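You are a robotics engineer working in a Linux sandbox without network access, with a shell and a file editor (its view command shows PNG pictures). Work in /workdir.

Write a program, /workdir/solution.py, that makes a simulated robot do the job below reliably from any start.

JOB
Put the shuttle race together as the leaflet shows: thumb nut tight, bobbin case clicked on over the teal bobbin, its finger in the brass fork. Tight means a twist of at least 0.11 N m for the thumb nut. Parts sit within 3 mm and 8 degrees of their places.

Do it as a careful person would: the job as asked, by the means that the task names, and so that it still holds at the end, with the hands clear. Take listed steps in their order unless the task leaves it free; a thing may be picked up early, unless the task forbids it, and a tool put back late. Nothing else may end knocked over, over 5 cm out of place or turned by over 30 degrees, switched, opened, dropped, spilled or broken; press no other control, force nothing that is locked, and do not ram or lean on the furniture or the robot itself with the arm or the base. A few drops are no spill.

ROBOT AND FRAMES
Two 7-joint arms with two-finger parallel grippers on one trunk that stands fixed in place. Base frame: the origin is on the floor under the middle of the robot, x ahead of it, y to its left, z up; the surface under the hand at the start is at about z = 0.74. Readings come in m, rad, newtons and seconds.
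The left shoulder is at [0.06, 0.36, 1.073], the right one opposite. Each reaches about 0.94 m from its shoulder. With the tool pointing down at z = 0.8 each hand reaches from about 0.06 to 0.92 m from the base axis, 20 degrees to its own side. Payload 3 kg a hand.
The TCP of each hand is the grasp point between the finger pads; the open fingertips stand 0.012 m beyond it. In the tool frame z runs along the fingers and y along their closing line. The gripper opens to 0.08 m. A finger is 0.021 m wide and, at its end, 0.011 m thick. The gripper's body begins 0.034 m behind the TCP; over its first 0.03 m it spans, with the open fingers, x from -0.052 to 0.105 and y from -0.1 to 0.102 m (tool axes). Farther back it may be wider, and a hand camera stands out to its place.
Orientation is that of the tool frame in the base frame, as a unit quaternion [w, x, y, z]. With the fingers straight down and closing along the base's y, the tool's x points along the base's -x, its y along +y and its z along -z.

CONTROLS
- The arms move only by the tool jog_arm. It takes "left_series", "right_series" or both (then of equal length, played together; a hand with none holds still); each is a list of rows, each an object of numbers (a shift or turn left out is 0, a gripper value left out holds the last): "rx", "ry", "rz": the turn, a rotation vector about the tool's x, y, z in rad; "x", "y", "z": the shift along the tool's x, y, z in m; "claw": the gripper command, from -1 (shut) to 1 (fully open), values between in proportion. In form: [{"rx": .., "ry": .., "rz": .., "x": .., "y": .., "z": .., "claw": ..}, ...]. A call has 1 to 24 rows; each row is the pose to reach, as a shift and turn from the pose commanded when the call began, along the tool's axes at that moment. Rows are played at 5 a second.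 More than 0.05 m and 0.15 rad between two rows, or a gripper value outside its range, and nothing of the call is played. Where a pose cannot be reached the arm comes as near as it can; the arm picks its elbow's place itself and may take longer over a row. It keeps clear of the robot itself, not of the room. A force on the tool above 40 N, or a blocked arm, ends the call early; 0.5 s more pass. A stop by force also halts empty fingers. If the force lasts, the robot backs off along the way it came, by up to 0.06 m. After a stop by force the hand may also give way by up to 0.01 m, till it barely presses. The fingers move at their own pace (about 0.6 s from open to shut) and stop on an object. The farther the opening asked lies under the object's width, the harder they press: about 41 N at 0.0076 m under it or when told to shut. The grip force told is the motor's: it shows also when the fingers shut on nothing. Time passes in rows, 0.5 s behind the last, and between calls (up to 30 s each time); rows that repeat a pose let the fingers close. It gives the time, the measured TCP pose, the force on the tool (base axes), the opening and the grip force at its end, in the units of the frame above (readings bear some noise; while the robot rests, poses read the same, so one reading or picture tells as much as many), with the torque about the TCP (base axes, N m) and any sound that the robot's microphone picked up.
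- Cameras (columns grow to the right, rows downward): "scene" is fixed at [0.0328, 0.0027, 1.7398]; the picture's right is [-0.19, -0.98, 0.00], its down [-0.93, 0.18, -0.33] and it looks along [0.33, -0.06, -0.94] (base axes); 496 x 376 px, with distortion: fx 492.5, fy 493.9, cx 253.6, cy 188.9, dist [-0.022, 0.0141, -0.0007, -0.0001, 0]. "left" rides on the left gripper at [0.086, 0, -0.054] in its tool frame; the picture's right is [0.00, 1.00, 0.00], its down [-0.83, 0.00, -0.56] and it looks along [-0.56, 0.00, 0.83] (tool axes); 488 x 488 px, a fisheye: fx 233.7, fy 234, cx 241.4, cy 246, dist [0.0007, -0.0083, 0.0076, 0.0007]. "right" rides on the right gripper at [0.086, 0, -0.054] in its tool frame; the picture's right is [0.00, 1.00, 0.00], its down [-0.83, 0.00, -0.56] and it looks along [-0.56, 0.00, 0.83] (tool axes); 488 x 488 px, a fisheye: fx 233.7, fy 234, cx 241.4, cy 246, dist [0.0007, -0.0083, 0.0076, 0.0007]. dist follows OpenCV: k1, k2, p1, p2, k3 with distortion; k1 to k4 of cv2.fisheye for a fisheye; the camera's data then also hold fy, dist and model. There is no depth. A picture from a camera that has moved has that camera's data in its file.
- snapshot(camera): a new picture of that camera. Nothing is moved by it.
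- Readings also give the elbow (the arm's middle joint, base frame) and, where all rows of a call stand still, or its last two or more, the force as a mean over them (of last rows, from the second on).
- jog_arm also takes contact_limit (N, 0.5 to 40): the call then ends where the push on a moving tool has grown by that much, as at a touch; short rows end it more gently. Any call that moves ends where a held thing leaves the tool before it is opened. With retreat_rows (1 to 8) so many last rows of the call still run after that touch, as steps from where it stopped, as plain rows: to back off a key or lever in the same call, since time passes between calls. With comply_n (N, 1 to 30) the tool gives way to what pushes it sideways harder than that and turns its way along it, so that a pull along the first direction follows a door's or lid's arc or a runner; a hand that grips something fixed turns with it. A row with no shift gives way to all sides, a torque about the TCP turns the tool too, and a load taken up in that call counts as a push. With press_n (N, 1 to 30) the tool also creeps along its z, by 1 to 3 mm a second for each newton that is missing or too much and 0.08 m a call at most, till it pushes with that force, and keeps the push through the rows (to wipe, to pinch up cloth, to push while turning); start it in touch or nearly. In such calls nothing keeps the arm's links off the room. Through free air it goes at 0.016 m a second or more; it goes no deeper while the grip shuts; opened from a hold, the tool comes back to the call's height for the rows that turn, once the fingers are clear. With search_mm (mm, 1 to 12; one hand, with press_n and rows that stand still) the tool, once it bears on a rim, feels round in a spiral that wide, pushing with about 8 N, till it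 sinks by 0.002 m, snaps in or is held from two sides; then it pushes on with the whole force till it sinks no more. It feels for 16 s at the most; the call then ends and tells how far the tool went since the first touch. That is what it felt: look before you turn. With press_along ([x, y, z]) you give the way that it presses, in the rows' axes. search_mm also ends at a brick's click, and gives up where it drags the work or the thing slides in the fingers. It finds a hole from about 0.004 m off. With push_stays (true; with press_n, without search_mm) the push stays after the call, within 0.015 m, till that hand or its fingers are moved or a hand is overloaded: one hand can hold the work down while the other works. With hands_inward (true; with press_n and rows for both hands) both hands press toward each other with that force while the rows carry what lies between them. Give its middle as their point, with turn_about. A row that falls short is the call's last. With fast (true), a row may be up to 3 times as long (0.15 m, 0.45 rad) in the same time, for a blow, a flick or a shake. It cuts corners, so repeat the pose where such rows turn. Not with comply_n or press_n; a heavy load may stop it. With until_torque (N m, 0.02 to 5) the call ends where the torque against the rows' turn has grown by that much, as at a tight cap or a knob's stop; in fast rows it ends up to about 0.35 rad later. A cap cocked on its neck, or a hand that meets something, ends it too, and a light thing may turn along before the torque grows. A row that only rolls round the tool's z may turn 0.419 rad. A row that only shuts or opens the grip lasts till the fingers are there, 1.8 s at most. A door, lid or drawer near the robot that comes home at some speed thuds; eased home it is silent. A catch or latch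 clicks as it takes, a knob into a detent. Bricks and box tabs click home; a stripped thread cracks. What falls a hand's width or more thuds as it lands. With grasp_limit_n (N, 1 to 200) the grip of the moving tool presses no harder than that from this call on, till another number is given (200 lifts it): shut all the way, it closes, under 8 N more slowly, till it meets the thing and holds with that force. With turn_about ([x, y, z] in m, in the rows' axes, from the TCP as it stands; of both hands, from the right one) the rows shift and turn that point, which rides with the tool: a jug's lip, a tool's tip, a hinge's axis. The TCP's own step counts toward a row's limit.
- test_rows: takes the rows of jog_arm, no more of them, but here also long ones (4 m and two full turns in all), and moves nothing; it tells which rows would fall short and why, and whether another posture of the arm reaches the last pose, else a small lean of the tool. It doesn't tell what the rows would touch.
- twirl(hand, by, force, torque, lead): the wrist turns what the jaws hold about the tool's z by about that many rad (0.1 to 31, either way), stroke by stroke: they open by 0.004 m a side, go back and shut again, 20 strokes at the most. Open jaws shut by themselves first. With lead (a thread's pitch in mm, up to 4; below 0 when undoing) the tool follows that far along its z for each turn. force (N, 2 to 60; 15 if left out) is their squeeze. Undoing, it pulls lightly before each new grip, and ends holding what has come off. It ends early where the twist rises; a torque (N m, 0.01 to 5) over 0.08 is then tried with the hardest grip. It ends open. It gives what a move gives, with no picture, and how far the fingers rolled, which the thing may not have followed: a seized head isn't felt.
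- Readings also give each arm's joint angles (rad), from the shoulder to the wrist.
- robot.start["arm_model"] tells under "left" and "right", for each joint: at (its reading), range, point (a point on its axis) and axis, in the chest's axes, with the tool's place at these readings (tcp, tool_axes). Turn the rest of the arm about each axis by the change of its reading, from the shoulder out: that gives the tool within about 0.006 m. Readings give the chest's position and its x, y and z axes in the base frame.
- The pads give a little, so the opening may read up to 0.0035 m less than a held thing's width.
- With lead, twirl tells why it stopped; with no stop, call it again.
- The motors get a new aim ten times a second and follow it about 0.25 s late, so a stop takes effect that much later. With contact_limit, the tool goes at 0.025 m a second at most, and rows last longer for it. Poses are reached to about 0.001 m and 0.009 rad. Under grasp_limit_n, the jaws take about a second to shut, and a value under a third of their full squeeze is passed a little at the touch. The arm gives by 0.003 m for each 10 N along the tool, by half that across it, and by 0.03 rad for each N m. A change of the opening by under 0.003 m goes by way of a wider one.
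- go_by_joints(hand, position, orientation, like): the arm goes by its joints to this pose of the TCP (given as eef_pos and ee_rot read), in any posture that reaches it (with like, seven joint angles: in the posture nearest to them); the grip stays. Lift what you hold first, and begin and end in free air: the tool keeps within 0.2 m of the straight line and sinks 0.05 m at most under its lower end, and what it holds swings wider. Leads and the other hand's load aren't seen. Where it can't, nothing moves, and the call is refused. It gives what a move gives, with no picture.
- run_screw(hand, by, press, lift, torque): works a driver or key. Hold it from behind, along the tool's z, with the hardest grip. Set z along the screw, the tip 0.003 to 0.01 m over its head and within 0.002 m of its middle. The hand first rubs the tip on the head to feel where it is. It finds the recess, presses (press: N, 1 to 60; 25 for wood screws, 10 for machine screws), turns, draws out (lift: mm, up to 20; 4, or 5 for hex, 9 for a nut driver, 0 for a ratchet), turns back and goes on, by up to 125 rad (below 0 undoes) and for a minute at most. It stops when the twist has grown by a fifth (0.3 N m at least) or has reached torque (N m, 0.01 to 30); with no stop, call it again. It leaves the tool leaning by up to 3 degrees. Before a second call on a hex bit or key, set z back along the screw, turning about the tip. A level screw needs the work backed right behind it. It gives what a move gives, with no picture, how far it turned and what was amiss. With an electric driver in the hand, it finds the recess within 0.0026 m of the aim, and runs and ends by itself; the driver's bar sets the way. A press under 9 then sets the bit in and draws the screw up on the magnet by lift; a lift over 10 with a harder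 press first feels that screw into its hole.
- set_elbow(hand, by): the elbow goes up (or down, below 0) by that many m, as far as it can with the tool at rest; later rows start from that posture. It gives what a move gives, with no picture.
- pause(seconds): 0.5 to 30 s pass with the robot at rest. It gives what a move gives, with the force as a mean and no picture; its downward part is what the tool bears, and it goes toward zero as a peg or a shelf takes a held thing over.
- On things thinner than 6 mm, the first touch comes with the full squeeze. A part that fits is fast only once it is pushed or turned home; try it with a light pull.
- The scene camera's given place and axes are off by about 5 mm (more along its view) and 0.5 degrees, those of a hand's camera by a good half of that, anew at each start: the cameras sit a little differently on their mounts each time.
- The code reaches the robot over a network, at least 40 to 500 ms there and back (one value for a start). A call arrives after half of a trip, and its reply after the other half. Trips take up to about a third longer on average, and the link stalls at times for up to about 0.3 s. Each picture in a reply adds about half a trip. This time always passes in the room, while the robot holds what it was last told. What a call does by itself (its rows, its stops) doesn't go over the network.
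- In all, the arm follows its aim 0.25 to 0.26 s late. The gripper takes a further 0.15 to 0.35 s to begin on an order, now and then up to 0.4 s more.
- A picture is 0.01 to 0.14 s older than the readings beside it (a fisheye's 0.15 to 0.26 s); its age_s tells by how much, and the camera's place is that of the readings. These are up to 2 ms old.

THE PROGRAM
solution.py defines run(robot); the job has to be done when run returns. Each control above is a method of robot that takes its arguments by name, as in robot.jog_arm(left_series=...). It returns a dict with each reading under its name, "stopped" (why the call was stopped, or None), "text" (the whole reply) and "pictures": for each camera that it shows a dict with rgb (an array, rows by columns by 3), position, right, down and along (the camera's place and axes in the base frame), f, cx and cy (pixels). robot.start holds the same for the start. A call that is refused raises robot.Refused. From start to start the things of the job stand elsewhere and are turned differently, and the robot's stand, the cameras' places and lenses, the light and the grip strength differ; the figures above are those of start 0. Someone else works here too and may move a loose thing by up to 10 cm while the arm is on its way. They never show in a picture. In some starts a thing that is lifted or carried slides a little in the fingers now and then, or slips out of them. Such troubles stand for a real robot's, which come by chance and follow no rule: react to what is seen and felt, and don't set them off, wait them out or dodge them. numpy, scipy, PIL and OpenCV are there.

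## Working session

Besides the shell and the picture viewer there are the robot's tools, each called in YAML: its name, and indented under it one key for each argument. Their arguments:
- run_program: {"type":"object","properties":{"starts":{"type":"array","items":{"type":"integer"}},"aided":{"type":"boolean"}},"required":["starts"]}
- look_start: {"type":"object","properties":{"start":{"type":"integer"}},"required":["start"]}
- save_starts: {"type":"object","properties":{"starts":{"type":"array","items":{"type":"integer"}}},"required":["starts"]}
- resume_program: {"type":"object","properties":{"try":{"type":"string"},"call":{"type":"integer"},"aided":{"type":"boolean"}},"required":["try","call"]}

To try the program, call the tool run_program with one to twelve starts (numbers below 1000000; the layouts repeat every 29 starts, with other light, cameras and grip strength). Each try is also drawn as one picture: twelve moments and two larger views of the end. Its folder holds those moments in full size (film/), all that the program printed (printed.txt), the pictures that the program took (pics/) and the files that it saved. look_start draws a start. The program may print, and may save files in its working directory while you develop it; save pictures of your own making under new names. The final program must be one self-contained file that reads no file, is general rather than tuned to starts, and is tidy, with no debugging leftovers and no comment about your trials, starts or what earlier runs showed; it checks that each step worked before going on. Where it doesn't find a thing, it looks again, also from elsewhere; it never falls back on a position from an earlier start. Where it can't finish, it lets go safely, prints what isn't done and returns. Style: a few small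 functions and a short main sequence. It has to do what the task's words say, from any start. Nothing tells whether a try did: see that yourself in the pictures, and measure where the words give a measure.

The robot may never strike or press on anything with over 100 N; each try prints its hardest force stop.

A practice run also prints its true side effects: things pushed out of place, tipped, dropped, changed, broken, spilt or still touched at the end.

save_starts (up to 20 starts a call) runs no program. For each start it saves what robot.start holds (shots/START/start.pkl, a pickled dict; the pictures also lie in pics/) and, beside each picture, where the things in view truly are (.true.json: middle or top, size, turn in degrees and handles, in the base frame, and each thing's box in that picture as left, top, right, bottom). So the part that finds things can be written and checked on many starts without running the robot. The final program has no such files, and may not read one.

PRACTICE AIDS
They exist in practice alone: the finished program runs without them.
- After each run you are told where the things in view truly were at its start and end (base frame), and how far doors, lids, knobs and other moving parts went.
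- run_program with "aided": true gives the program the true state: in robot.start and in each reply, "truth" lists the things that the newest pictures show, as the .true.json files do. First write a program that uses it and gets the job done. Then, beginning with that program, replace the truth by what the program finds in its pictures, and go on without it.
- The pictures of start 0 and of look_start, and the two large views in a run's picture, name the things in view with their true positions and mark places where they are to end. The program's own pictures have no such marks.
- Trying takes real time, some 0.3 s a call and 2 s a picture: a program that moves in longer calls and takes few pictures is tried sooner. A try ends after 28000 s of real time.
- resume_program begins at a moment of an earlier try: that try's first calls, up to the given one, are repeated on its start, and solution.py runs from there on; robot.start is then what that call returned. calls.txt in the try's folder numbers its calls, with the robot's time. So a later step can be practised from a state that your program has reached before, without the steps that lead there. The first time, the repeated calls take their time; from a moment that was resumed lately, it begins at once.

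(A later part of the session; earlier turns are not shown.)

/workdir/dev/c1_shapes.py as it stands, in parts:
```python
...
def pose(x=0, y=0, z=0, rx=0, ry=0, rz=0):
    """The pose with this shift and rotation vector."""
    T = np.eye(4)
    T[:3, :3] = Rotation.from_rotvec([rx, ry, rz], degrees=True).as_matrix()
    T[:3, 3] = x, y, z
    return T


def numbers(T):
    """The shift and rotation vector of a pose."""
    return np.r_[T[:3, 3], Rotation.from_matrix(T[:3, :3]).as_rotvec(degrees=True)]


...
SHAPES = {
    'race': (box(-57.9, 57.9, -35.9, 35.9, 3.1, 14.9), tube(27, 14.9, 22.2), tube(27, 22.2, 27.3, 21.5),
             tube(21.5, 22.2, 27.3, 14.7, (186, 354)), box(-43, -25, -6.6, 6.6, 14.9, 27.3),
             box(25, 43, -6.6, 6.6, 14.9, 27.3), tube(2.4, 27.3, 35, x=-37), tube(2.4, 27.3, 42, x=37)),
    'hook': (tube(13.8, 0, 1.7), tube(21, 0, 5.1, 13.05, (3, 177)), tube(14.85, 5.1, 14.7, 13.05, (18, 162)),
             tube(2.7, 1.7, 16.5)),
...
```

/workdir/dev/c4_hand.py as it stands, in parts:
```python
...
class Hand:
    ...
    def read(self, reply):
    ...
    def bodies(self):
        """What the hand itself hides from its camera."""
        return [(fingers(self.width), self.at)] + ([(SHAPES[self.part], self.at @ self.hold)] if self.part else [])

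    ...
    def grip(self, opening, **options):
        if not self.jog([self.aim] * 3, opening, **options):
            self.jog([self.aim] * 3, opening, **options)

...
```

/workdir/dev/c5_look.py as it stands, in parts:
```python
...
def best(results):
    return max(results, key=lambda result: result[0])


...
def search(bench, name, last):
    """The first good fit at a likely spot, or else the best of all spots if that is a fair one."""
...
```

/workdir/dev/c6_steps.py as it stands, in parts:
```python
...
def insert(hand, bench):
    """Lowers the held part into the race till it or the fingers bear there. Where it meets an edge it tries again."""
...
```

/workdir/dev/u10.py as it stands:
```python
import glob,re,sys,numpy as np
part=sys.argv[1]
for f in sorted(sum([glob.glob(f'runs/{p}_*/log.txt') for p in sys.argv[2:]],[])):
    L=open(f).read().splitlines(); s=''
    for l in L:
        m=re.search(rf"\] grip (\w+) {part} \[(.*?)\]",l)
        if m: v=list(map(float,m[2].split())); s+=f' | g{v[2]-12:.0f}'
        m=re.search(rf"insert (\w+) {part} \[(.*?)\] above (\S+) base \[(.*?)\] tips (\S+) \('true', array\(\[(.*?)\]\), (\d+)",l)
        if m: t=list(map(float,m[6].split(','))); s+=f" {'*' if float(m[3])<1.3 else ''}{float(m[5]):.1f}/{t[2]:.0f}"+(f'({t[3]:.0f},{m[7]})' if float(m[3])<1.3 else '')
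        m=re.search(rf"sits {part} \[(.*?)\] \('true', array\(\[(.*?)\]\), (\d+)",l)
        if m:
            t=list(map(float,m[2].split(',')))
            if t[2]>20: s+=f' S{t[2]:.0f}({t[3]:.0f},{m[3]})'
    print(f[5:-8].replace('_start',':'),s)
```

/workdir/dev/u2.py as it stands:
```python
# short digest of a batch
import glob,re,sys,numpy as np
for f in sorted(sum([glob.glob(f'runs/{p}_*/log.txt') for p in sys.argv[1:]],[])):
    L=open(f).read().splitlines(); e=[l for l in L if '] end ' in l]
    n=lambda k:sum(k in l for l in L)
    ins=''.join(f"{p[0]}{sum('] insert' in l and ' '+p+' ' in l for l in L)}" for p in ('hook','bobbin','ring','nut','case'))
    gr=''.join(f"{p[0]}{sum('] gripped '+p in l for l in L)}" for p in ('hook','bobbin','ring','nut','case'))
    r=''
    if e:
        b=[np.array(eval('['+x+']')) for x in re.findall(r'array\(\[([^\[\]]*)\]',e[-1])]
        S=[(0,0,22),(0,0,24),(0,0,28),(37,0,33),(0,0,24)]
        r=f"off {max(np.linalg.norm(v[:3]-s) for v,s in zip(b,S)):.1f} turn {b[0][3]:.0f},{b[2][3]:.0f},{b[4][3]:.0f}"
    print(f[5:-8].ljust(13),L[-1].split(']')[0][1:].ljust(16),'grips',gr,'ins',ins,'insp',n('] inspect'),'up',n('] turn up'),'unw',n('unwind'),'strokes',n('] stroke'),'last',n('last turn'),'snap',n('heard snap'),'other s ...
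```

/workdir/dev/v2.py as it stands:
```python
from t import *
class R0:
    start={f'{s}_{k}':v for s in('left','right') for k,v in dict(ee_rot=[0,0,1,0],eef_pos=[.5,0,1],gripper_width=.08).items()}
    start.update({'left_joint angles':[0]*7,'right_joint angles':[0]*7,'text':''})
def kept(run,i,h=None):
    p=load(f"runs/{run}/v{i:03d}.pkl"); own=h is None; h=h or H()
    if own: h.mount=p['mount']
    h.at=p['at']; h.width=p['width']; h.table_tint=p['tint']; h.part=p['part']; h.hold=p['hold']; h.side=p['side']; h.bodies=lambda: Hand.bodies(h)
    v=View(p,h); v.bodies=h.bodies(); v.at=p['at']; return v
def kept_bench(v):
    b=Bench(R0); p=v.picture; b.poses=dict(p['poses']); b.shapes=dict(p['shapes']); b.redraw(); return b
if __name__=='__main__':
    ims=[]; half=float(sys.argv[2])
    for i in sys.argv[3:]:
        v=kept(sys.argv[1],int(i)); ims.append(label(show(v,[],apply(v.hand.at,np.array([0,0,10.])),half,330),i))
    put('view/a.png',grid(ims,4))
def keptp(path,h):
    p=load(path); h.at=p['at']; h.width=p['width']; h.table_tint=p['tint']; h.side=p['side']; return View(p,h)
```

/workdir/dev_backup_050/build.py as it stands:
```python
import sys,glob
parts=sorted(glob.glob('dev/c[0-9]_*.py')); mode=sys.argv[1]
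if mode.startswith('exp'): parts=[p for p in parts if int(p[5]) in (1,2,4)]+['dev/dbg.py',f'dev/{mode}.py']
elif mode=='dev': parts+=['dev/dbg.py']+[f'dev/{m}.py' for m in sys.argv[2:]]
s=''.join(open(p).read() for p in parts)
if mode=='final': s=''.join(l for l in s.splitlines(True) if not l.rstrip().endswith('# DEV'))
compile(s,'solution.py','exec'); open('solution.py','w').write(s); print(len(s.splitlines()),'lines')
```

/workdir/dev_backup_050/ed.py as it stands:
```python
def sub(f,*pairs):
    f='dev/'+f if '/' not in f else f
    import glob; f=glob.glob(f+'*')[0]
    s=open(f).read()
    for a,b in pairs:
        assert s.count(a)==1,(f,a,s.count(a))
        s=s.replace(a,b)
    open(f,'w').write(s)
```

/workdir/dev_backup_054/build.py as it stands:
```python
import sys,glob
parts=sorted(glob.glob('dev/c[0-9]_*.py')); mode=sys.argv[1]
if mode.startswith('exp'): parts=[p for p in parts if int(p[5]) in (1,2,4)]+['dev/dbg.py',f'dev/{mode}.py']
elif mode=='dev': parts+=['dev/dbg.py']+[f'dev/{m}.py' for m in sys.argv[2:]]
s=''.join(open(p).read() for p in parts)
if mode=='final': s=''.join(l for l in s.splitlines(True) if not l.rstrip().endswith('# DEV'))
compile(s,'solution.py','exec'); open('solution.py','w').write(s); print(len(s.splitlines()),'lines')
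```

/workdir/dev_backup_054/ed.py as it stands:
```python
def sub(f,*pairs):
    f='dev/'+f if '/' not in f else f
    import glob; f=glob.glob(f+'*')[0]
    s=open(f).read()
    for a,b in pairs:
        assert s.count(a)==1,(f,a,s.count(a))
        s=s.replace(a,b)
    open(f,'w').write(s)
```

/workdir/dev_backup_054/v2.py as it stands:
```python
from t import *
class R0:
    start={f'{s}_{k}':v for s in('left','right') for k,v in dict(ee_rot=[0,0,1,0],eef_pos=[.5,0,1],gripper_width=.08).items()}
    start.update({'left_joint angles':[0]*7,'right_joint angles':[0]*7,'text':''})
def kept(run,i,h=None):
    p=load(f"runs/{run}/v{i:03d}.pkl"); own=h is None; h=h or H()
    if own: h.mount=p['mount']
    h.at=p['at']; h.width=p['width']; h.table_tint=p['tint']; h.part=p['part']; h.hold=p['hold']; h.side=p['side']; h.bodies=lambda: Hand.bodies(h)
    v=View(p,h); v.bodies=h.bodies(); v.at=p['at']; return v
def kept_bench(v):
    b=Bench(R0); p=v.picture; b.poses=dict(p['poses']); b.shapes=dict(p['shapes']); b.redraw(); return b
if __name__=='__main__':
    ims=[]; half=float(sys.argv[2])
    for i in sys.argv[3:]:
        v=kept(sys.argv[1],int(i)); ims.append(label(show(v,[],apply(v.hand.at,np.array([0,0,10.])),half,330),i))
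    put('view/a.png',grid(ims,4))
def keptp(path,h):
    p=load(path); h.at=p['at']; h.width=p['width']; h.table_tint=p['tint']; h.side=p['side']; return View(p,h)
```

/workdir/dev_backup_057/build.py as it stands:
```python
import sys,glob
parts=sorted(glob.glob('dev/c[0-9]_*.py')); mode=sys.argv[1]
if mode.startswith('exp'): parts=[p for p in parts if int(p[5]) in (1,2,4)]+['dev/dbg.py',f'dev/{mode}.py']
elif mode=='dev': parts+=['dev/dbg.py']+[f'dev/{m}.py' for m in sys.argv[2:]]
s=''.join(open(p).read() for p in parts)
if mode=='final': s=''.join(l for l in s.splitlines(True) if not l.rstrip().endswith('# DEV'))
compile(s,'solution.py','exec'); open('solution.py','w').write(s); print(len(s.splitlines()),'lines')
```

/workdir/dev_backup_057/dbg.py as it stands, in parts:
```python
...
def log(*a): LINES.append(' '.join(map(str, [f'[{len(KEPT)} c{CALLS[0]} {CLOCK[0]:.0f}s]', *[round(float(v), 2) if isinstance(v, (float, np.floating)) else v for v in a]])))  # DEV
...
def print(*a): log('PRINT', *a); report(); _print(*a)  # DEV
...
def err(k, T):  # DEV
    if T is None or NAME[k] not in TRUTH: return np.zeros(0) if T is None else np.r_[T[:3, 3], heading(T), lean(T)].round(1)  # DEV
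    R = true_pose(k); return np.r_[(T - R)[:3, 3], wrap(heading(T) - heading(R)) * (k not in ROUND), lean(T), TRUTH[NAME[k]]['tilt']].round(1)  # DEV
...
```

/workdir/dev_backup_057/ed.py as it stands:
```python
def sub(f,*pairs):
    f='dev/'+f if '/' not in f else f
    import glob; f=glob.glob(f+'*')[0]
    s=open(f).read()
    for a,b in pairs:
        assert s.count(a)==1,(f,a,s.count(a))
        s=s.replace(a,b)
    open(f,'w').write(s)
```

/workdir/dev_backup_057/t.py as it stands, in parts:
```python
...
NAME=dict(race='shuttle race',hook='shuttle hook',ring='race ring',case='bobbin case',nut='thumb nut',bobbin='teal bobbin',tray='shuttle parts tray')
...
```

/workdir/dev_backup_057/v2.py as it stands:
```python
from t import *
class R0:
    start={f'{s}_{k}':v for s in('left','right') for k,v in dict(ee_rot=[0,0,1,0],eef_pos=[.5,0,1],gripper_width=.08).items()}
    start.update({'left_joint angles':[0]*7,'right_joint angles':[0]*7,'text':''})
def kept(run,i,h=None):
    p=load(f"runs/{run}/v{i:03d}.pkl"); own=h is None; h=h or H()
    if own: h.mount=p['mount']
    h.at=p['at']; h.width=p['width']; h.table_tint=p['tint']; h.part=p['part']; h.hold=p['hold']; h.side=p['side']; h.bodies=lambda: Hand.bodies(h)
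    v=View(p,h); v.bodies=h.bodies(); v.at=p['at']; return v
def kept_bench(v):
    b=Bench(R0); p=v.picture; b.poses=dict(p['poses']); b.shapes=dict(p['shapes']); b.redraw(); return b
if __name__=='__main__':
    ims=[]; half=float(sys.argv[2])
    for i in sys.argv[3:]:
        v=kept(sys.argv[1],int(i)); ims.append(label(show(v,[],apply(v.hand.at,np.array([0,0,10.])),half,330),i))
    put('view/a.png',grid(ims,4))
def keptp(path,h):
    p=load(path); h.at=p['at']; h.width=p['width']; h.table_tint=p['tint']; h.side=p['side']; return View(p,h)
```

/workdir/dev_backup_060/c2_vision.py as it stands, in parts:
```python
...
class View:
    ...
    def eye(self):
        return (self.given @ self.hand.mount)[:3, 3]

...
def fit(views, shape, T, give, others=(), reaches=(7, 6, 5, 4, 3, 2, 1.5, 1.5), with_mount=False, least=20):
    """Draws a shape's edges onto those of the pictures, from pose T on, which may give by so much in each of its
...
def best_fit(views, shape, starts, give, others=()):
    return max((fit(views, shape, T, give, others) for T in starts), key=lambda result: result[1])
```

```bash
cd /workdir; cat > dev/u11.py <<'E'
import glob,re,sys,numpy as np
part=sys.argv[1]; n=0; E=[]
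for f in sorted(sum([glob.glob(f'runs/{p}_*/log.txt') for p in sys.argv[2:]],[])):
    for l in open(f):
        m=re.search(rf"\[(\d+) .*in hand {part} (\S+) \[(.*?)\] (\S+) \[(.*?)\]",l)
        if m:
            c=np.array(m[3].split(),float); e=np.array(m[5].split(),float); n+=1; E.append(e)
            if abs(c[5])>3.5 or abs(e[3])>3.5: print(f[5:-8],m[1],m[2],'seen change',c[5],'err',e[3],'true change',round(c[5]+e[3],1),'tilt',e[4:])
E=np.array(E); print(n,np.median(abs(E),0),E.std(0))
E
python3 dev/u11.py case 057 059 060 061 063
```

```text
057_start131 53 0.56 seen change -8.04 err 8.7 true change 0.7 tilt [0.3 1. ]
057_start131 58 0.52 seen change -7.44 err 8.8 true change 1.4 tilt [0.7 1. ]
059_start149 68 0.5 seen change 3.75 err 0.9 true change 4.6 tilt [3.7 4. ]
059_start151 54 0.47 seen change -0.1 err 6.9 true change 6.8 tilt [85.6 90. ]
060_start20 103 0.37 seen change 8.77 err 171.4 true change 180.2 tilt [58.4 61. ]
063_start176 75 0.47 seen change -6.06 err 9.9 true change 3.8 tilt [2.8 5. ]
063_start176 76 0.46 seen change -3.35 err 7.4 true change 4.1 tilt [3. 4.]
063_start176 80 0.39 seen change -5.63 err -8.0 true change -13.6 tilt [5.4 5. ]
063_start176 81 0.52 seen change -3.83 err -10.0 true change -13.8 tilt [2. 2.]
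063_start176 91 0.48 seen change -3.72 err -1.9 true change -5.6 tilt [3.9 4. ]
063_start176 92 0.47 seen change -3.84 err -1.9 true change -5.7 tilt [2.4 3. ]
063_start176 93 0.42 seen change 3.94 err -9.1 true change -5.2 tilt [1.1 2. ]
063_start176 94 0.48 seen change -3.57 err -1.8 true change -5.4 tilt [1.7 2. ]
063_start176 95 0.52 seen change -4.45 err -1.1 true change -5.6 tilt [1.8 2. ]
063_start176 96 0.54 seen change -4.71 err -0.6 true change -5.3 tilt [0.3 0. ]
063_start176 97 0.53 seen change -4.99 err -0.8 true change -5.8 tilt [2.4 3. ]
063_start176 98 0.54 seen change -5.01 err -0.3 true change -5.3 tilt [2.4 3. ]
063_start176 99 0.54 seen change -4.9 err -0.4 true change -5.3 tilt [0.8 1. ]
063_start176 100 0.55 seen change -4.93 err -0.9 true change -5.8 tilt [2. 2.]
063_start176 110 0.25 seen change 5.95 err -1.1 true change 4.8 tilt [ 2.3 34. ]
063_start176 111 0.27 seen change -7.41 err 12.7 true change 5.3 tilt [ 4.8 33. ]
063_start176 112 0.26 seen change -2.0 err 7.9 true change 5.9 tilt [ 1.6 25. ]
063_start176 113 0.28 seen change -10.13 err 15.6 true change 5.5 tilt [ 3.7 21. ]
063_start176 114 0.29 seen change 9.13 err -3.6 true change 5.5 tilt [ 2.5 14. ]
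063_start176 115 0.28 seen change 10.15 err -4.8 true change 5.4 tilt [ 7.2 12. ]
063_start176 116 0.28 seen change -8.19 err 13.9 true change 5.7 tilt [ 1.3 15. ]
063_start176 117 0.34 seen change 9.3 err -3.6 true change 5.7 tilt [ 4.6 12. ]
181 [0.3 0.4 1.1 0.6 0.9 1. ] [ 1.38708103  1.62610267  3.83796825 13.00446003 23.48212064 24.18946308]
```

```bash
cd /workdir; cat dev/t.py; cat > dev/u12.py <<'E'
from v2 import *
import glob,re
out=[]
for f in sorted(sum([glob.glob(f'runs/{p}_*/log.txt') for p in ('054','055','057','059','061','063')],[])):
    run=f[5:-8]; gripped=None; L=open(f).read().splitlines()
    for k,l in enumerate(L):
        m=re.search(r"\[(\d+) .*in hand case",l)
        if not m: continue
        try: v=kept(run,int(m[1]))
        except Exception: continue
        h=v.hand
        if 'gripped case' in L[k+1]: gripped=h.hold
        if gripped is None or 'truth' not in v.picture or NAME['case'] not in v.picture['truth']: continue
        TRUTH.clear(); TRUTH.update(v.picture['truth'])
        if TRUTH[NAME['case']]['tilt']>10: continue
        row=[]
        for rz in 0,8,-8:
            T,s=best_fit([v],SHAPES['case'],[h.at@pose(z=z)@pose(rz=rz)@gripped for z in (0,3.5)],(0.8,0.8,3,3,3,3),h.bodies()[:1])
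            row+=[s,err('case',T)[3]]
        out.append((run,int(m[1]),'gripped case' in L[k+1],err('case',h.at@gripped)[3],*row))
pickle.dump(out,open('dev/u12.pkl','wb'))
for o in out:
    s=np.array(o[4::2]); e=np.array(o[5::2])
    if abs(e[s.argmax()])>3 or abs(e[0])>3 or abs(o[3])>3: print(*o[:3],'prior err',o[3],s,e)
print(len(out))
E
time python3 dev/u12.py
```

```text
import sys,glob,pickle,time; sys.path.insert(0,'dev')
for f in sorted(glob.glob('dev/c[0-9]_*.py')): exec(compile(open(f).read(),f,'exec'))
from geo import load,put,grid,gam
NAME=dict(race='shuttle race',hook='shuttle hook',ring='race ring',case='bobbin case',nut='thumb nut',bobbin='teal bobbin',tray='shuttle parts tray')
class H:
    def __init__(s): s.mount=np.eye(4)
def true_pose(truth,k):
    t=truth[NAME[k]]; c=np.array(t['centre'])*1000
    return pose(c[0],c[1],t['foot_top_z'][0]*1000,rz=t['yaw']+(90 if k=='tray' else 0))@pose(y=-dict(hook=3.75,case=5.8).get(k,0))
def show(view,bodies,c,half,n=330,dots=True):
    a=c-view.eye; D=norm(a); a/=D; r=view.given[:3,0]; ex=-r+(r@a)*a; ex/=norm(ex); ey=np.cross(a,ex)
    g=((np.arange(n)+.5)/n*2-1)*half
    im=gam(cv2.remap(view.picture['rgb'],view.pixels(c+g[None,:,None]*ex+g[:,None,None]*ey).astype(np.float32),None,cv2.INTER_CUBIC),0.75).copy()
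    for i,(S,T) in enumerate(bodies if dots else []):
        W=apply(T,visible_edges(S,T,view.eye,bodies[:i]+bodies[i+1:])[:,:3])-view.eye; W=W*(D/(W@a))[:,None]
        for x,y in zip(W@ex,W@ey): cv2.circle(im,(int((x/half+1)*n/2*16-8),int((y/half+1)*n/2*16-8)),12,(255,0,0),-1,cv2.LINE_AA,4)
    return im
def label(im,s):
    cv2.putText(im,s,(3,12),0,0.42,(0,0,0),3,cv2.LINE_AA); cv2.putText(im,s,(3,12),0,0.42,(255,255,0),1,cv2.LINE_AA); return im
np.set_printoptions(precision=2,suppress=True,linewidth=160)
def mk(p,h=None):
    h=h or H(); R=np.eye(4); R[:3,:3]=p['R']; R[:3,3]=p['position']*1000-p['R']@CAMERA; h.at=R; h.side=p['side']; return View(p,h)
def rect(view,T,hx,hy,res):
    X,Y=np.meshgrid(np.arange(hx,-hx,-res)-res/2,np.arange(hy,-hy,-res)-res/2,indexing='ij')
    return cv2.remap(view.picture['rgb'],view.pixels(apply(T,np.stack([X,Y,0*X],-1))).astype(np.float32),None,cv2.INTER_CUBIC)
def start_data(s):
    ps=[load(f'data/{s}/survey{k}.pkl') for k in range(8)]; tr={}; hs=dict(left=H(),right=H())
    for p in ps: tr.update(p['truth'])
    vs=[mk(p,hs[p['side']]) for p in ps]; g=level_grid((520,0),(70,450),6)
    for h in hs.values(): h.table_tint=np.median(np.vstack([sample(v.tint,v.pixels(g))[v.sharpness(g)>0.03] for v in vs if v.hand is h]),0)
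    return vs,tr,hs
def true_ground(tr):
    T=true_pose(tr,'tray')
    def ground(P):
        q=apply(inv(T),P); return TABLE+6*((abs(q[...,0])<95)&(abs(q[...,1])<115))+9*(np.hypot(q[...,0]-44,q[...,1]-48)<22)
    return ground
log=lambda *a:None; err=lambda *a:None; tell=lambda *a:''; CLOCK=[0,None]; TRUTH={}Traceback (most recent call last):
  File "/workdir/dev/u12.py", line 19, in <module>
    row+=[s,err('case',T)[3]]
            ~~~~~~~~~~~~~^^^
TypeError: 'NoneType' object is not subscriptable

real	0m0.669s
user	0m0.596s
sys	0m0.081s
```

```bash
cd /workdir; sed -i "s/^out=\[\]/out=[]\ndef err(k,T): R=true_pose(TRUTH,k); return np.r_[(T-R)[:3,3],wrap(heading(T)-heading(R))].round(1)/" dev/u12.py; time python3 dev/u12.py
```

```text
057_start131 53 False prior err 0.7 [0.56 0.55 0.58] [ 1.7 -2.3  8.6]
059_start149 66 True prior err 4.0 [0.48 0.47 0.4 ] [ 0.5 -0.3  9.8]
059_start149 67 False prior err 3.7 [0.46 0.4  0.38] [ 1.7 -6.3 10.3]
059_start149 68 False prior err 4.7 [0.51 0.41 0.41] [ 0.8 -5.6 10.3]
063_start170 63 False prior err 0.0 [0.49 0.48 0.5 ] [ 1.2 -3.6  8.5]
063_start176 75 False prior err 3.8 [0.39 0.42 0.48] [ 1.6 -3.2  9.8]
063_start176 76 False prior err 4.0 [0.39 0.4  0.46] [ 6.2 -3.1 11.2]
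063_start176 80 True prior err -13.7 [0.37 0.37 0.39] [-11.7 -18.7  -8. ]
063_start176 81 False prior err -13.8 [0.5  0.48 0.5 ] [-10.1 -19.4  -9. ]
063_start176 91 False prior err -5.7 [0.52 0.45 0.42] [ -1.2 -11.9   4. ]
063_start176 92 False prior err -5.7 [0.51 0.43 0.44] [ -1.1 -14.7   3.5]
063_start176 93 False prior err -5.1 [0.48 0.42 0.42] [ -0.7 -12.5   4.1]
063_start176 94 False prior err -5.4 [0.5  0.43 0.49] [ -1.2 -10.6  -0.5]
063_start176 95 False prior err -5.6 [0.53 0.43 0.52] [ -1.  -11.2  -0.3]
063_start176 96 False prior err -5.3 [0.44 0.43 0.56] [ -3.8 -19.7  -0.7]
063_start176 97 False prior err -5.7 [0.46 0.43 0.55] [ -4.7 -19.5  -0.9]
063_start176 98 False prior err -5.2 [0.45 0.44 0.55] [ -4.7 -18.8  -0.6]
063_start176 99 False prior err -5.2 [0.44 0.44 0.56] [ -5.  -16.7  -0.4]
063_start176 100 False prior err -5.7 [0.48 0.46 0.55] [ -9.8 -18.5  -0.9]
174
real	0m22.070s
user	0m21.589s
sys	0m0.591s
```

```bash
cd /workdir; cat > /tmp/e3.py <<'E'
import sys; sys.path.insert(0,'dev')
from ed import sub
sub('c6',
('''def seen_in_hand(view, hand):
    """The held part's pose in the hand as a picture shows it, where it may have slid or swung since it was gripped."""
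    swing = {'ring': pose(ry=10), 'case': pose(rz=8)}.get(hand.part)
    swings = [np.eye(4)] + ([] if swing is None else [swing, inv(swing)])
    starts = [hand.at @ pose(z=slid) @ swing @ hand.gripped for slid in (0, 3.5) for swing in swings]
    seen, support = best_fit([view], SHAPES[hand.part], starts, (0.8, 0.8, 3, 3, 3, 3), hand.bodies()[:1])
    log('in hand', hand.part, support, numbers(inv(hand.at) @ seen @ inv(hand.gripped)), hand.width, err(hand.part, seen))  # DEV
    return inv(hand.at) @ seen if support > 0.25 else hand.gripped
''','''SWINGS = {'ring': [(0, 10, 0), (0, -10, 0)], 'case': [(0, 0, 8), (0, 0, -8)]}


def seen_in_hand(view, hand):
    """The held part's pose in the hand as a picture shows it, where it may have slid or swung since it was gripped."""
    results = [(0.25, hand.gripped)]
    for slid, swing in product((0, 3.5), [(0, 0, 0), *SWINGS.get(hand.part, [])]):
        start = hand.at @ pose(0, 0, slid, *swing) @ hand.gripped
        seen, support = fit([view], SHAPES[hand.part], start, (0.8, 0.8, 3, 3, 3, 3), hand.bodies()[:1])
        results.append((support - 0.04 * any(swing), inv(hand.at) @ seen))
    support, seen = best(results); log('in hand', hand.part, support, numbers(seen @ inv(hand.gripped)), hand.width, err(hand.part, hand.at @ seen))  # DEV
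    return best(results)[1]
'''),
('''        ways = [grip(90 + turn, x, 0, tips, 24.6, abs(x) + tips - 8, abs(turn) == 40)
                for turn in range(-40, 41, 10) for x in (0, -4, 4) for tips in (8, 11.5)]''',
'''        ways = [grip(90 + turn, x, 0, tips, 24.6, abs(x) + tips - 8, abs(turn) == 36)
                for turn in range(-36, 37, 9) for x in (0, -4, 4) for tips in (8, 11.5)]'''))
sub('c4',('''"""Rises and goes home in the posture of the start."""''','''"""Rises and goes home, back into the arm's first posture."""'''))
E
python3 /tmp/e3.py; python3 dev/build.py dev
```

```text
1326 lines
```

run_program:
  starts: [180,181,182,183,184,185,186,187,188,189,190,191]
  aided: true

```text
start 180: the program ran to its end; ended at 730 s after 352 calls; force stops 0; side effects: none; picture: runs/064_start180/film.png
truly, at the start (base frame, m): shuttle race middle [0.406, 0.001, 0.761], turned -71.0 degrees; shuttle hook middle [0.465, -0.435, 0.749], turned -26.0 degrees; teal bobbin middle [0.59, -0.042, 0.746], turned -72.0 degrees; race ring middle [0.533, -0.245, 0.76], turned -46.0 degrees; thumb nut middle [0.497, -0.07, 0.748], turned -176.0 degrees; bobbin case middle [0.495, -0.112, 0.75], turned -5.0 degrees; shuttle parts tray middle [0.475, -0.26, 0.747], turned -90.0 degrees; yellow t-shirt middle [0.706, 0.299, 0.777]; leaflet middle [0.756, -0.115, 0.873], turned -92.0 degrees; green long-sleeved top middle [0.703, -0.503, 0.769]
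truly, at the end (base frame, m): shuttle race middle [0.406, 0.001, 0.761], turned -71.0 degrees; shuttle hook middle [0.409, 0.002, 0.771], turned -69.0 degrees; teal bobbin middle [0.406, 0.001, 0.77], turned -53.0 degrees; race ring middle [0.406, 0.001, 0.774], turned -71.0 degrees; thumb nut middle [0.418, -0.034, 0.781], turned 172.0 degrees; bobbin case middle [0.412, 0.003, 0.773], turned -70.0 degrees
The shuttle race is together.

start 181: the program ran to its end; ended at 630 s after 330 calls; force stops 0; side effects: none; picture: runs/064_start181/film.png
truly, at the start (base frame, m): shuttle race middle [0.478, 0.239, 0.761], turned 109.0 degrees; shuttle hook middle [0.47, 0.119, 0.749], turned -49.0 degrees; teal bobbin middle [0.483, -0.115, 0.752], turned 154.0 degrees; race ring middle [0.638, -0.125, 0.753], turned -70.0 degrees; thumb nut middle [0.384, -0.073, 0.748], turned 179.0 degrees; bobbin case middle [0.624, 0.131, 0.749], turned 94.0 degrees; green long-sleeved top middle [0.753, -0.303, 0.769]; leaflet middle [0.815, 0.062, 0.873], turned -85.0 degrees; shuttle parts tray middle [0.525, -0.06, 0.747], turned -90.0 degrees; yellow t-shirt middle [0.756, 0.499, 0.777]
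truly, at the end (base frame, m): shuttle race middle [0.478, 0.239, 0.761], turned 109.0 degrees; shuttle hook middle [0.475, 0.238, 0.771], turned 110.0 degrees; race ring middle [0.477, 0.239, 0.774], turned 109.0 degrees; thumb nut middle [0.465, 0.274, 0.781], turned -166.0 degrees; bobbin case middle [0.472, 0.238, 0.773], turned 109.0 degrees
The shuttle race is together.

start 182: the program ran to its end; ended at 772 s after 349 calls; force stops 0; side effects: none; picture: runs/064_start182/film.png
truly, at the start (base frame, m): shuttle race middle [0.479, 0.08, 0.761], turned 104.0 degrees; shuttle hook middle [0.543, -0.03, 0.749], turned -175.0 degrees; teal bobbin middle [0.369, 0.131, 0.746], turned -142.0 degrees; race ring middle [0.308, -0.036, 0.746], turned 100.0 degrees; thumb nut middle [0.48, -0.366, 0.748], turned 73.0 degrees; bobbin case middle [0.29, -0.272, 0.749], turned 49.0 degrees; green long-sleeved top middle [0.653, -0.453, 0.769]; leaflet middle [0.709, -0.073, 0.873], turned -91.0 degrees; shuttle parts tray middle [0.425, -0.21, 0.747], turned -90.0 degrees; yellow t-shirt middle [0.656, 0.349, 0.777]
truly, at the end (base frame, m): shuttle race middle [0.479, 0.08, 0.761], turned 105.0 degrees; shuttle hook middle [0.476, 0.079, 0.771], turned 103.0 degrees; race ring middle [0.479, 0.08, 0.774], turned 105.0 degrees; thumb nut middle [0.469, 0.115, 0.781], turned 106.0 degrees; bobbin case middle [0.474, 0.078, 0.773], turned 105.0 degrees
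The shuttle race is together.

start 183: the program ran to its end; ended at 656 s after 335 calls; force stops 0; side effects: none; picture: runs/064_start183/film.png
truly, at the start (base frame, m): shuttle race middle [0.426, 0.225, 0.761], turned 4.0 degrees; shuttle hook middle [0.331, -0.14, 0.749], turned -51.0 degrees; teal bobbin middle [0.57, 0.196, 0.746], turned 155.0 degrees; race ring middle [0.351, 0.125, 0.746], turned 155.0 degrees; thumb nut middle [0.568, 0.074, 0.748], turned -159.0 degrees; bobbin case middle [0.463, 0.029, 0.755], turned 40.0 degrees; leaflet middle [0.724, 0.063, 0.873], turned -82.0 degrees; shuttle parts tray middle [0.479, -0.072, 0.747], turned -92.0 degrees; green long-sleeved top middle [0.703, -0.303, 0.769]
truly, at the end (base frame, m): shuttle race middle [0.426, 0.225, 0.761], turned 3.0 degrees; shuttle hook middle [0.426, 0.228, 0.771], turned 1.0 degrees; race ring middle [0.426, 0.224, 0.774], turned 3.0 degrees; thumb nut middle [0.463, 0.227, 0.781], turned -177.0 degrees; bobbin case middle [0.426, 0.231, 0.773], turned 2.0 degrees
The shuttle race is together.

start 184: the program ran to its end; ended at 898 s after 469 calls; force stops 0; side effects: none; picture: runs/064_start184/film.png
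truly, at the start (base frame, m): shuttle race middle [0.572, 0.087, 0.761], turned -145.0 degrees; shuttle hook middle [0.658, -0.095, 0.749], turned -104.0 degrees; teal bobbin middle [0.505, -0.04, 0.746], turned 116.0 degrees; race ring middle [0.53, -0.159, 0.757], turned -124.0 degrees; thumb nut middle [0.656, -0.268, 0.748], turned 12.0 degrees; bobbin case middle [0.556, -0.444, 0.749], turned -16.0 degrees; yellow t-shirt middle [0.756, 0.3, 0.777]; shuttle parts tray middle [0.511, -0.272, 0.747], turned -88.0 degrees; leaflet middle [0.815, -0.151, 0.873], turned -89.0 degrees
truly, at the end (base frame, m): shuttle race middle [0.571, 0.086, 0.761], turned -145.0 degrees; shuttle hook middle [0.573, 0.083, 0.771], turned -148.0 degrees; teal bobbin middle [0.571, 0.086, 0.77], turned 122.0 degrees; race ring middle [0.571, 0.086, 0.774], turned -145.0 degrees; thumb nut middle [0.541, 0.065, 0.781], turned 26.0 degrees; bobbin case middle [0.575, 0.081, 0.773], turned -144.0 degrees
Looking again: the hook does not go in.
Looking again: the bobbin is no longer there.
The shuttle race is together.

start 185: the program ran to its end; ended at 753 s after 385 calls; force stops 0; side effects: none; picture: runs/064_start185/film.png
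truly, at the start (base frame, m): shuttle race middle [0.515, 0.192, 0.761], turned -49.0 degrees; shuttle hook middle [0.579, 0.078, 0.749], turned 77.0 degrees; teal bobbin middle [0.527, -0.273, 0.746], turned 58.0 degrees; race ring middle [0.506, -0.192, 0.755], turned -39.0 degrees; thumb nut middle [0.364, 0.075, 0.748], turned -159.0 degrees; bobbin case middle [0.389, -0.283, 0.749], turned -109.0 degrees; yellow t-shirt middle [0.706, 0.45, 0.777]; leaflet middle [0.773, 0.064, 0.873], turned -104.0 degrees; shuttle parts tray middle [0.475, -0.11, 0.747], turned -90.0 degrees; green long-sleeved top middle [0.703, -0.353, 0.769]
truly, at the end (base frame, m): shuttle race middle [0.515, 0.192, 0.761], turned -49.0 degrees; shuttle hook middle [0.518, 0.193, 0.771], turned -51.0 degrees; race ring middle [0.515, 0.192, 0.774], turned -49.0 degrees; thumb nut middle [0.539, 0.163, 0.781], turned 171.0 degrees; bobbin case middle [0.52, 0.195, 0.773], turned -49.0 degrees
Looking again: stopped in row 2 (left hand): the held thing left the tool; the commanded pose is now the measured one.
Looking again: stopped in row 13 (left hand): the held thing left the tool; the commanded pose is now the measured one.
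The shuttle race is together.

start 186: the program ran to its end; ended at 787 s after 398 calls; force stops 0; side effects: none; picture: runs/064_start186/film.png
truly, at the start (base frame, m): shuttle race middle [0.632, 0.18, 0.761], turned 46.0 degrees; shuttle hook middle [0.705, -0.28, 0.749], turned -151.0 degrees; teal bobbin middle [0.493, 0.031, 0.746], turned 96.0 degrees; race ring middle [0.77, -0.013, 0.746], turned 92.0 degrees; thumb nut middle [0.516, -0.164, 0.748], turned -161.0 degrees; bobbin case middle [0.608, -0.293, 0.749], turned 98.0 degrees; shuttle parts tray middle [0.664, -0.088, 0.747], turned -67.0 degrees; yellow t-shirt middle [0.856, 0.45, 0.777]
truly, at the end (base frame, m): shuttle race middle [0.595, 0.246, 0.761], turned 43.0 degrees; shuttle hook middle [0.593, 0.249, 0.771], turned 40.0 degrees; race ring middle [0.595, 0.245, 0.774], turned 43.0 degrees; thumb nut middle [0.622, 0.271, 0.781], turned -140.0 degrees; bobbin case middle [0.591, 0.25, 0.773], turned 42.0 degrees
The shuttle race is together.

start 187: the program ran to its end; ended at 750 s after 397 calls; force stops 0; side effects: none; picture: runs/064_start187/film.png
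truly, at the start (base frame, m): shuttle race middle [0.574, 0.116, 0.761], turned -81.0 degrees; shuttle hook middle [0.352, -0.352, 0.749], turned 121.0 degrees; teal bobbin middle [0.549, -0.307, 0.752], turned -119.0 degrees; race ring middle [0.348, -0.075, 0.746], turned -8.0 degrees; thumb nut middle [0.611, -0.287, 0.748], turned 179.0 degrees; bobbin case middle [0.465, -0.26, 0.755], turned -131.0 degrees; shuttle parts tray middle [0.475, -0.21, 0.747], turned -90.0 degrees; yellow t-shirt middle [0.706, 0.35, 0.777]; leaflet middle [0.745, -0.078, 0.873], turned -90.0 degrees; green long-sleeved top middle [0.703, -0.453, 0.769]
truly, at the end (base frame, m): shuttle race middle [0.573, 0.116, 0.761], turned -82.0 degrees; shuttle hook middle [0.577, 0.117, 0.771], turned -79.0 degrees; teal bobbin middle [0.573, 0.116, 0.77], turned -81.0 degrees; race ring middle [0.573, 0.116, 0.774], turned -82.0 degrees; thumb nut middle [0.579, 0.079, 0.781], turned 144.0 degrees; bobbin case middle [0.579, 0.117, 0.773], turned -82.0 degrees
Looking again: stopped in row 3 (right hand): the held thing left the tool; the commanded pose is now the measured one.
The shuttle race is together.

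start 188: the program ran to its end; ended at 857 s after 412 calls; force stops 0; side effects: none; picture: runs/064_start188/film.png
truly, at the start (base frame, m): shuttle race middle [0.375, 0.329, 0.761], turned 95.0 degrees; shuttle hook middle [0.412, -0.094, 0.755], turned -143.0 degrees; teal bobbin middle [0.309, 0.238, 0.746], turned 66.0 degrees; race ring middle [0.348, 0.197, 0.746], turned -4.0 degrees; thumb nut middle [0.507, -0.187, 0.748], turned 143.0 degrees; bobbin case middle [0.286, -0.047, 0.749], turned -164.0 degrees; leaflet middle [0.664, 0.124, 0.873], turned -83.0 degrees; shuttle parts tray middle [0.425, -0.06, 0.747], turned -90.0 degrees; yellow t-shirt middle [0.656, 0.499, 0.777]; green long-sleeved top middle [0.653, -0.303, 0.769]
truly, at the end (base frame, m): shuttle race middle [0.375, 0.329, 0.761], turned 95.0 degrees; shuttle hook middle [0.372, 0.329, 0.771], turned 97.0 degrees; teal bobbin middle [0.376, 0.33, 0.77], turned 61.0 degrees; race ring middle [0.375, 0.33, 0.774], turned 95.0 degrees; thumb nut middle [0.372, 0.366, 0.781], turned 179.0 degrees; bobbin case middle [0.369, 0.329, 0.773], turned 95.0 degrees
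truly, parts that move: mailer left front ear turns from 90 (shut) to 0 (open) degrees: -0 at the start, -0 to -0 on the way, -0 at the end; mailer front wall turns from 90 (shut) to 0 (open) degrees: 0 at the start, 0 to 0 on the way, 0 at the end
The shuttle race is together.

start 189: the program ran to its end; ended at 908 s after 407 calls; force stops 0; side effects: none; picture: runs/064_start189/film.png
truly, at the start (base frame, m): shuttle race middle [0.531, 0.156, 0.761], turned 43.0 degrees; shuttle hook middle [0.505, -0.059, 0.755], turned 50.0 degrees; teal bobbin middle [0.717, -0.062, 0.746], turned -139.0 degrees; race ring middle [0.475, -0.179, 0.753], turned -84.0 degrees; thumb nut middle [0.651, 0.134, 0.748], turned -171.0 degrees; bobbin case middle [0.656, -0.186, 0.749], turned -46.0 degrees; shuttle parts tray middle [0.575, -0.06, 0.747], turned -90.0 degrees; yellow t-shirt middle [0.806, 0.5, 0.777]; leaflet middle [0.868, 0.161, 0.873], turned -86.0 degrees; green long-sleeved top middle [0.803, -0.303, 0.769]
truly, at the end (base frame, m): shuttle race middle [0.531, 0.156, 0.761], turned 43.0 degrees; shuttle hook middle [0.529, 0.159, 0.771], turned 42.0 degrees; teal bobbin middle [0.531, 0.157, 0.77], turned -163.0 degrees; race ring middle [0.531, 0.156, 0.774], turned 43.0 degrees; thumb nut middle [0.558, 0.181, 0.781], turned 173.0 degrees; bobbin case middle [0.527, 0.161, 0.773], turned 43.0 degrees
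Looking again: the bobbin is no longer there.
The shuttle race is together.

start 190: the program ran to its end; ended at 709 s after 360 calls; force stops 0; side effects: none; picture: runs/064_start190/film.png
truly, at the start (base frame, m): shuttle race middle [0.444, 0.183, 0.761], turned 11.0 degrees; shuttle hook middle [0.376, -0.273, 0.749], turned 151.0 degrees; teal bobbin middle [0.488, 0.059, 0.746], turned 136.0 degrees; race ring middle [0.509, -0.203, 0.756], turned -64.0 degrees; thumb nut middle [0.611, -0.246, 0.748], turned -37.0 degrees; bobbin case middle [0.59, 0.222, 0.749], turned 110.0 degrees; shuttle parts tray middle [0.475, -0.11, 0.747], turned -90.0 degrees; leaflet middle [0.758, -0.009, 0.873], turned -88.0 degrees; green long-sleeved top middle [0.703, -0.353, 0.769]; yellow t-shirt middle [0.706, 0.449, 0.777]
truly, at the end (base frame, m): shuttle race middle [0.443, 0.182, 0.761], turned 10.0 degrees; shuttle hook middle [0.443, 0.185, 0.771], turned 13.0 degrees; race ring middle [0.444, 0.182, 0.774], turned 10.0 degrees; thumb nut middle [0.48, 0.189, 0.781], turned -20.0 degrees; bobbin case middle [0.443, 0.187, 0.773], turned 9.0 degrees
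The shuttle race is together.

start 191: the program ran to its end; ended at 736 s after 378 calls; force stops 0; side effects: none; picture: runs/064_start191/film.png
truly, at the start (base frame, m): shuttle race middle [0.465, 0.223, 0.761], turned 105.0 degrees; shuttle hook middle [0.647, -0.133, 0.749], turned -108.0 degrees; teal bobbin middle [0.458, -0.059, 0.752], turned 116.0 degrees; race ring middle [0.5, 0.061, 0.746], turned -145.0 degrees; thumb nut middle [0.394, 0.07, 0.748], turned -12.0 degrees; bobbin case middle [0.547, -0.094, 0.755], turned -41.0 degrees; shuttle parts tray middle [0.525, -0.11, 0.747], turned -90.0 degrees; leaflet middle [0.802, 0.119, 0.873], turned -92.0 degrees; yellow t-shirt middle [0.756, 0.45, 0.777]
truly, at the end (base frame, m): shuttle race middle [0.465, 0.223, 0.761], turned 105.0 degrees; shuttle hook middle [0.462, 0.223, 0.771], turned 100.0 degrees; race ring middle [0.465, 0.224, 0.774], turned 105.0 degrees; thumb nut middle [0.455, 0.259, 0.781], turned -9.0 degrees; bobbin case middle [0.459, 0.222, 0.773], turned 106.0 degrees
Looking again: stopped in row 5 (right hand): the held thing left the tool; the commanded pose is now the measured one.
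Looking again: stopped in row 13 (left hand): the held thing left the tool; the commanded pose is now the measured one.
The shuttle race is together.
```

```bash
cd /workdir; python3 dev/u2.py 064; python3 dev/u10.py case 064
```

```text
064_start180  63 c352 729s     grips h1b1r1n1c2 ins h2b1r1n2c1 insp 13 up 1 unw 0 strokes 12 last 1 snap 1 other sounds 0 off 0.6 turn 2,0,1 |
064_start181  58 c330 630s     grips h1b1r1n1c1 ins h1b1r1n2c1 insp 12 up 0 unw 0 strokes 12 last 1 snap 1 other sounds 0 off 1.0 turn 1,0,0 |
064_start182  62 c349 772s     grips h1b1r1n1c1 ins h6b1r1n1c1 insp 12 up 0 unw 0 strokes 12 last 1 snap 1 other sounds 0 off 1.0 turn -2,-0,-0 |
064_start183  61 c335 656s     grips h1b1r1n1c1 ins h2b1r1n1c1 insp 13 up 0 unw 0 strokes 12 last 1 snap 1 other sounds 0 off 1.0 turn -2,0,-1 |
064_start184  82 c469 898s     grips h2b1r1n1c1 ins h11b3r2n2c2 insp 15 up 0 unw 0 strokes 12 last 1 snap 1 other sounds 0 off 0.7 turn -3,0,1 | the hook does not go in.; the bobbin is no longer there.;
064_start185  69 c385 752s     grips h1b1r1n1c3 ins h3b1r1n1c1 insp 15 up 0 unw 0 strokes 12 last 1 snap 1 other sounds 0 off 1.4 turn -2,-0,-0 | stopped in row 2 (left hand): th; stopped in row 13 (left hand): t;
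064_start186  71 c398 787s     grips h2b1r2n1c2 ins h1b1r2n1c2 insp 15 up 0 unw 0 strokes 12 last 1 snap 1 other sounds 0 off 1.0 turn -3,-0,-1 |
064_start187  72 c397 750s     grips h1b1r1n4c1 ins h1b1r1n1c1 insp 16 up 2 unw 0 strokes 12 last 1 snap 1 other sounds 0 off 0.9 turn 3,0,0 | stopped in row 3 (right hand): t;
064_start188  73 c412 857s     grips h1b1r1n1c1 ins h10b1r1n5c1 insp 13 up 0 unw 0 strokes 12 last 1 snap 1 other sounds 0 off 1.4 turn 2,0,0 |
064_start189  80 c407 908s     grips h1b1r1n1c1 ins h4b1r1n1c1 insp 20 up 0 unw 0 strokes 12 last 1 snap 1 other sounds 0 off 1.0 turn -1,-0,-0 | the bobbin is no longer there.;
064_start190  63 c360 709s     grips h1b1r1n1c1 ins h1b2r4n1c3 insp 12 up 0 unw 0 strokes 12 last 1 snap 1 other sounds 0 off 1.4 turn 3,-0,-1 |
064_start191  67 c378 736s     grips h1b1r2n2c1 ins h2b1r1n1c2 insp 14 up 0 unw 0 strokes 12 last 1 snap 1 other sounds 0 off 1.0 turn -5,-0,1 | stopped in row 5 (right hand): t; stopped in row 13 (left hand): t;
064:180  | g8 *40.9/34(1,0) S25(1,0) S24(1,0) S24(1,0)
064:181  | g8 *37.1/29(0,0) S25(0,0) S24(0,0) S24(0,0)
064:182  | g8 *37.0/26(-1,1) S25(-1,0) S24(-0,0) S24(-0,0)
064:183  | g8 *36.9/27(1,3) S25(-1,0) S24(-1,0) S24(-1,0)
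064:184  | g8 44.2/37 *36.9/29(1,0) S25(1,0) S24(1,0) S24(1,0)
064:185  | g8 | g8 | g8 *37.0/28(-0,2) S25(-0,0) S24(-0,0) S24(-0,0)
064:186  | g8 | g8 43.0/35 *37.0/29(-1,0) S25(-1,0) S24(-1,0) S24(-1,0)
064:187  | g8 *41.0/33(0,1) S25(0,0) S24(0,0) S24(0,0)
064:188  | g8 *36.9/30(0,0) S25(0,0) S24(0,0) S24(0,0)
064:189  | g12 *41.0/29(-1,1) S25(-0,0) S24(-0,0) S24(-0,0)
064:190  | g8 45.2/37 42.8/35 *37.2/29(-1,0) S25(-1,0) S24(-1,0) S24(-1,0)
064:191  | g8 43.9/35 *37.0/28(-0,2) S25(1,0) S24(1,0) S24(1,0)
```

```bash
cd /workdir; cat > dev/u13.py <<'E'
import glob,re,sys,numpy as np
np.set_printoptions(precision=2,suppress=True,linewidth=200)
A=[]
for f in sorted(sum([glob.glob(f'runs/{p}_*/log.txt') for p in sys.argv[1:]],[])):
    loc=hov=ins=None; hand=[]
    for l in open(f):
        if m:=re.search(r"located hook \[(.*?)\]",l): cur=float(m[1].split()[3])
        if m:=re.search(r"hover hook \S+ \[(.*?)\]",l): loc=cur; hov=cur+float(m[1].split()[5]); hand=[]
        if m:=re.search(r"in hand hook \S+ \[(.*?)\] \S+ \[(.*?)\]",l): hand.append((float(m[1].split()[5]),float(m[2].split()[3])))
        if m:=re.search(r"insert \w+ hook .*array\(\[(.*?)\]",l): ins=float(m[1].split(',')[3])
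        if m:=re.search(r"sits hook \[(.*?)\] \('true', array\(\[(.*?)\]",l): seen=float(m[1].split()[3]); tr=float(m[2].split(',')[3])
        if m:=re.search(r"\] end \('hook', array\(\[(.*?)\]",l): end=float(m[1].split(',')[3])
    h=np.array(hand)
    A.append([loc,hov,h[0,1],h[1:,1].mean(),h[0].sum(),h[-1].sum(),ins,tr,seen,end])
    if abs(end)>=3: print(f[5:-8],np.array(A[-1]))
A=np.array(A); print('loc hov hand0 hand1 | holderr0 holderr1 | ins true seen end'); print(A.mean(0)); print(A.std(0)); print(np.corrcoef(A.T)); print('seen-true',(A[:,8]-A[:,7]).std())
for w in (1,0,0,0),(.5,.5,0,0),(.4,.3,.15,.15),(.5,.2,.1,.2): print(w,(A[:,:4]@w).std())
E
python3 dev/u13.py 057 059 061 063 064
```

```text
057_start136 [ 0.6  -0.94  0.3  -2.6   0.63 -0.18  2.    2.   -0.49  3.  ]
059_start149 [ 1.9   1.7   0.1  -2.5   1.88  1.95 -0.   -0.   -2.    4.  ]
059_start153 [ 1.5  -0.13  0.4  -1.85  3.53  2.98 -3.   -3.   -5.39 -4.  ]
061_start162 [ 2.3   2.06  0.8   0.35  2.28  1.88 -2.   -2.   -0.49 -3.  ]
064_start184 [ 1.5   2.19  1.5   1.9   1.5   2.14 -2.   -2.    0.33 -3.  ]
064_start186 [ 1.9   2.73  2.3   3.    0.83  0.89 -2.   -2.    1.49 -3.  ]
064_start187 [-3.3  -1.46 -1.4  -1.4  -3.25 -3.23  3.    3.    4.    3.  ]
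064_start190 [-1.1  -3.15 -2.6  -2.6  -1.11 -0.76  0.    0.   -2.31  3.  ]
064_start191 [ 2.1   2.2   0.4   2.35  2.13  8.7  -5.   -5.   -3.98 -5.  ]
loc hov hand0 hand1 | holderr0 holderr1 | ins true seen end
[ 0.7   0.38  0.36  0.17  0.68  0.71 -0.54 -0.54 -0.17 -0.6 ]
[1.66 2.05 1.86 2.19 1.56 1.9  1.63 1.68 2.38 1.93]
[[ 1.    0.46  0.38  0.25  0.95  0.77 -0.82 -0.82 -0.46 -0.72]
 [ 0.46  1.    0.9   0.87  0.4   0.37 -0.38 -0.37  0.21 -0.41]
 [ 0.38  0.9   1.    0.88  0.36  0.26 -0.29 -0.28  0.2  -0.35]
 [ 0.25  0.87  0.88  1.    0.18  0.27 -0.29 -0.28  0.31 -0.39]
 [ 0.95  0.4   0.36  0.18  1.    0.8  -0.84 -0.84 -0.54 -0.75]
 [ 0.77  0.37  0.26  0.27  0.8   1.   -0.9  -0.89 -0.48 -0.74]
 [-0.82 -0.38 -0.29 -0.29 -0.84 -0.9   1.    0.99  0.49  0.85]
 [-0.82 -0.37 -0.28 -0.28 -0.84 -0.89  0.99  1.    0.5   0.83]
 [-0.46  0.21  0.2   0.31 -0.54 -0.48  0.49  0.5   1.    0.33]
 [-0.72 -0.41 -0.35 -0.39 -0.75 -0.74  0.85  0.83  0.33  1.  ]]
seen-true 2.111335138652396
(1, 0, 0, 0) 1.655672068979845
(0.5, 0.5, 0, 0) 1.5883426207263884
(0.4, 0.3, 0.15, 0.15) 1.5644824578762795
(0.5, 0.2, 0.1, 0.2) 1.5107060703586646
```

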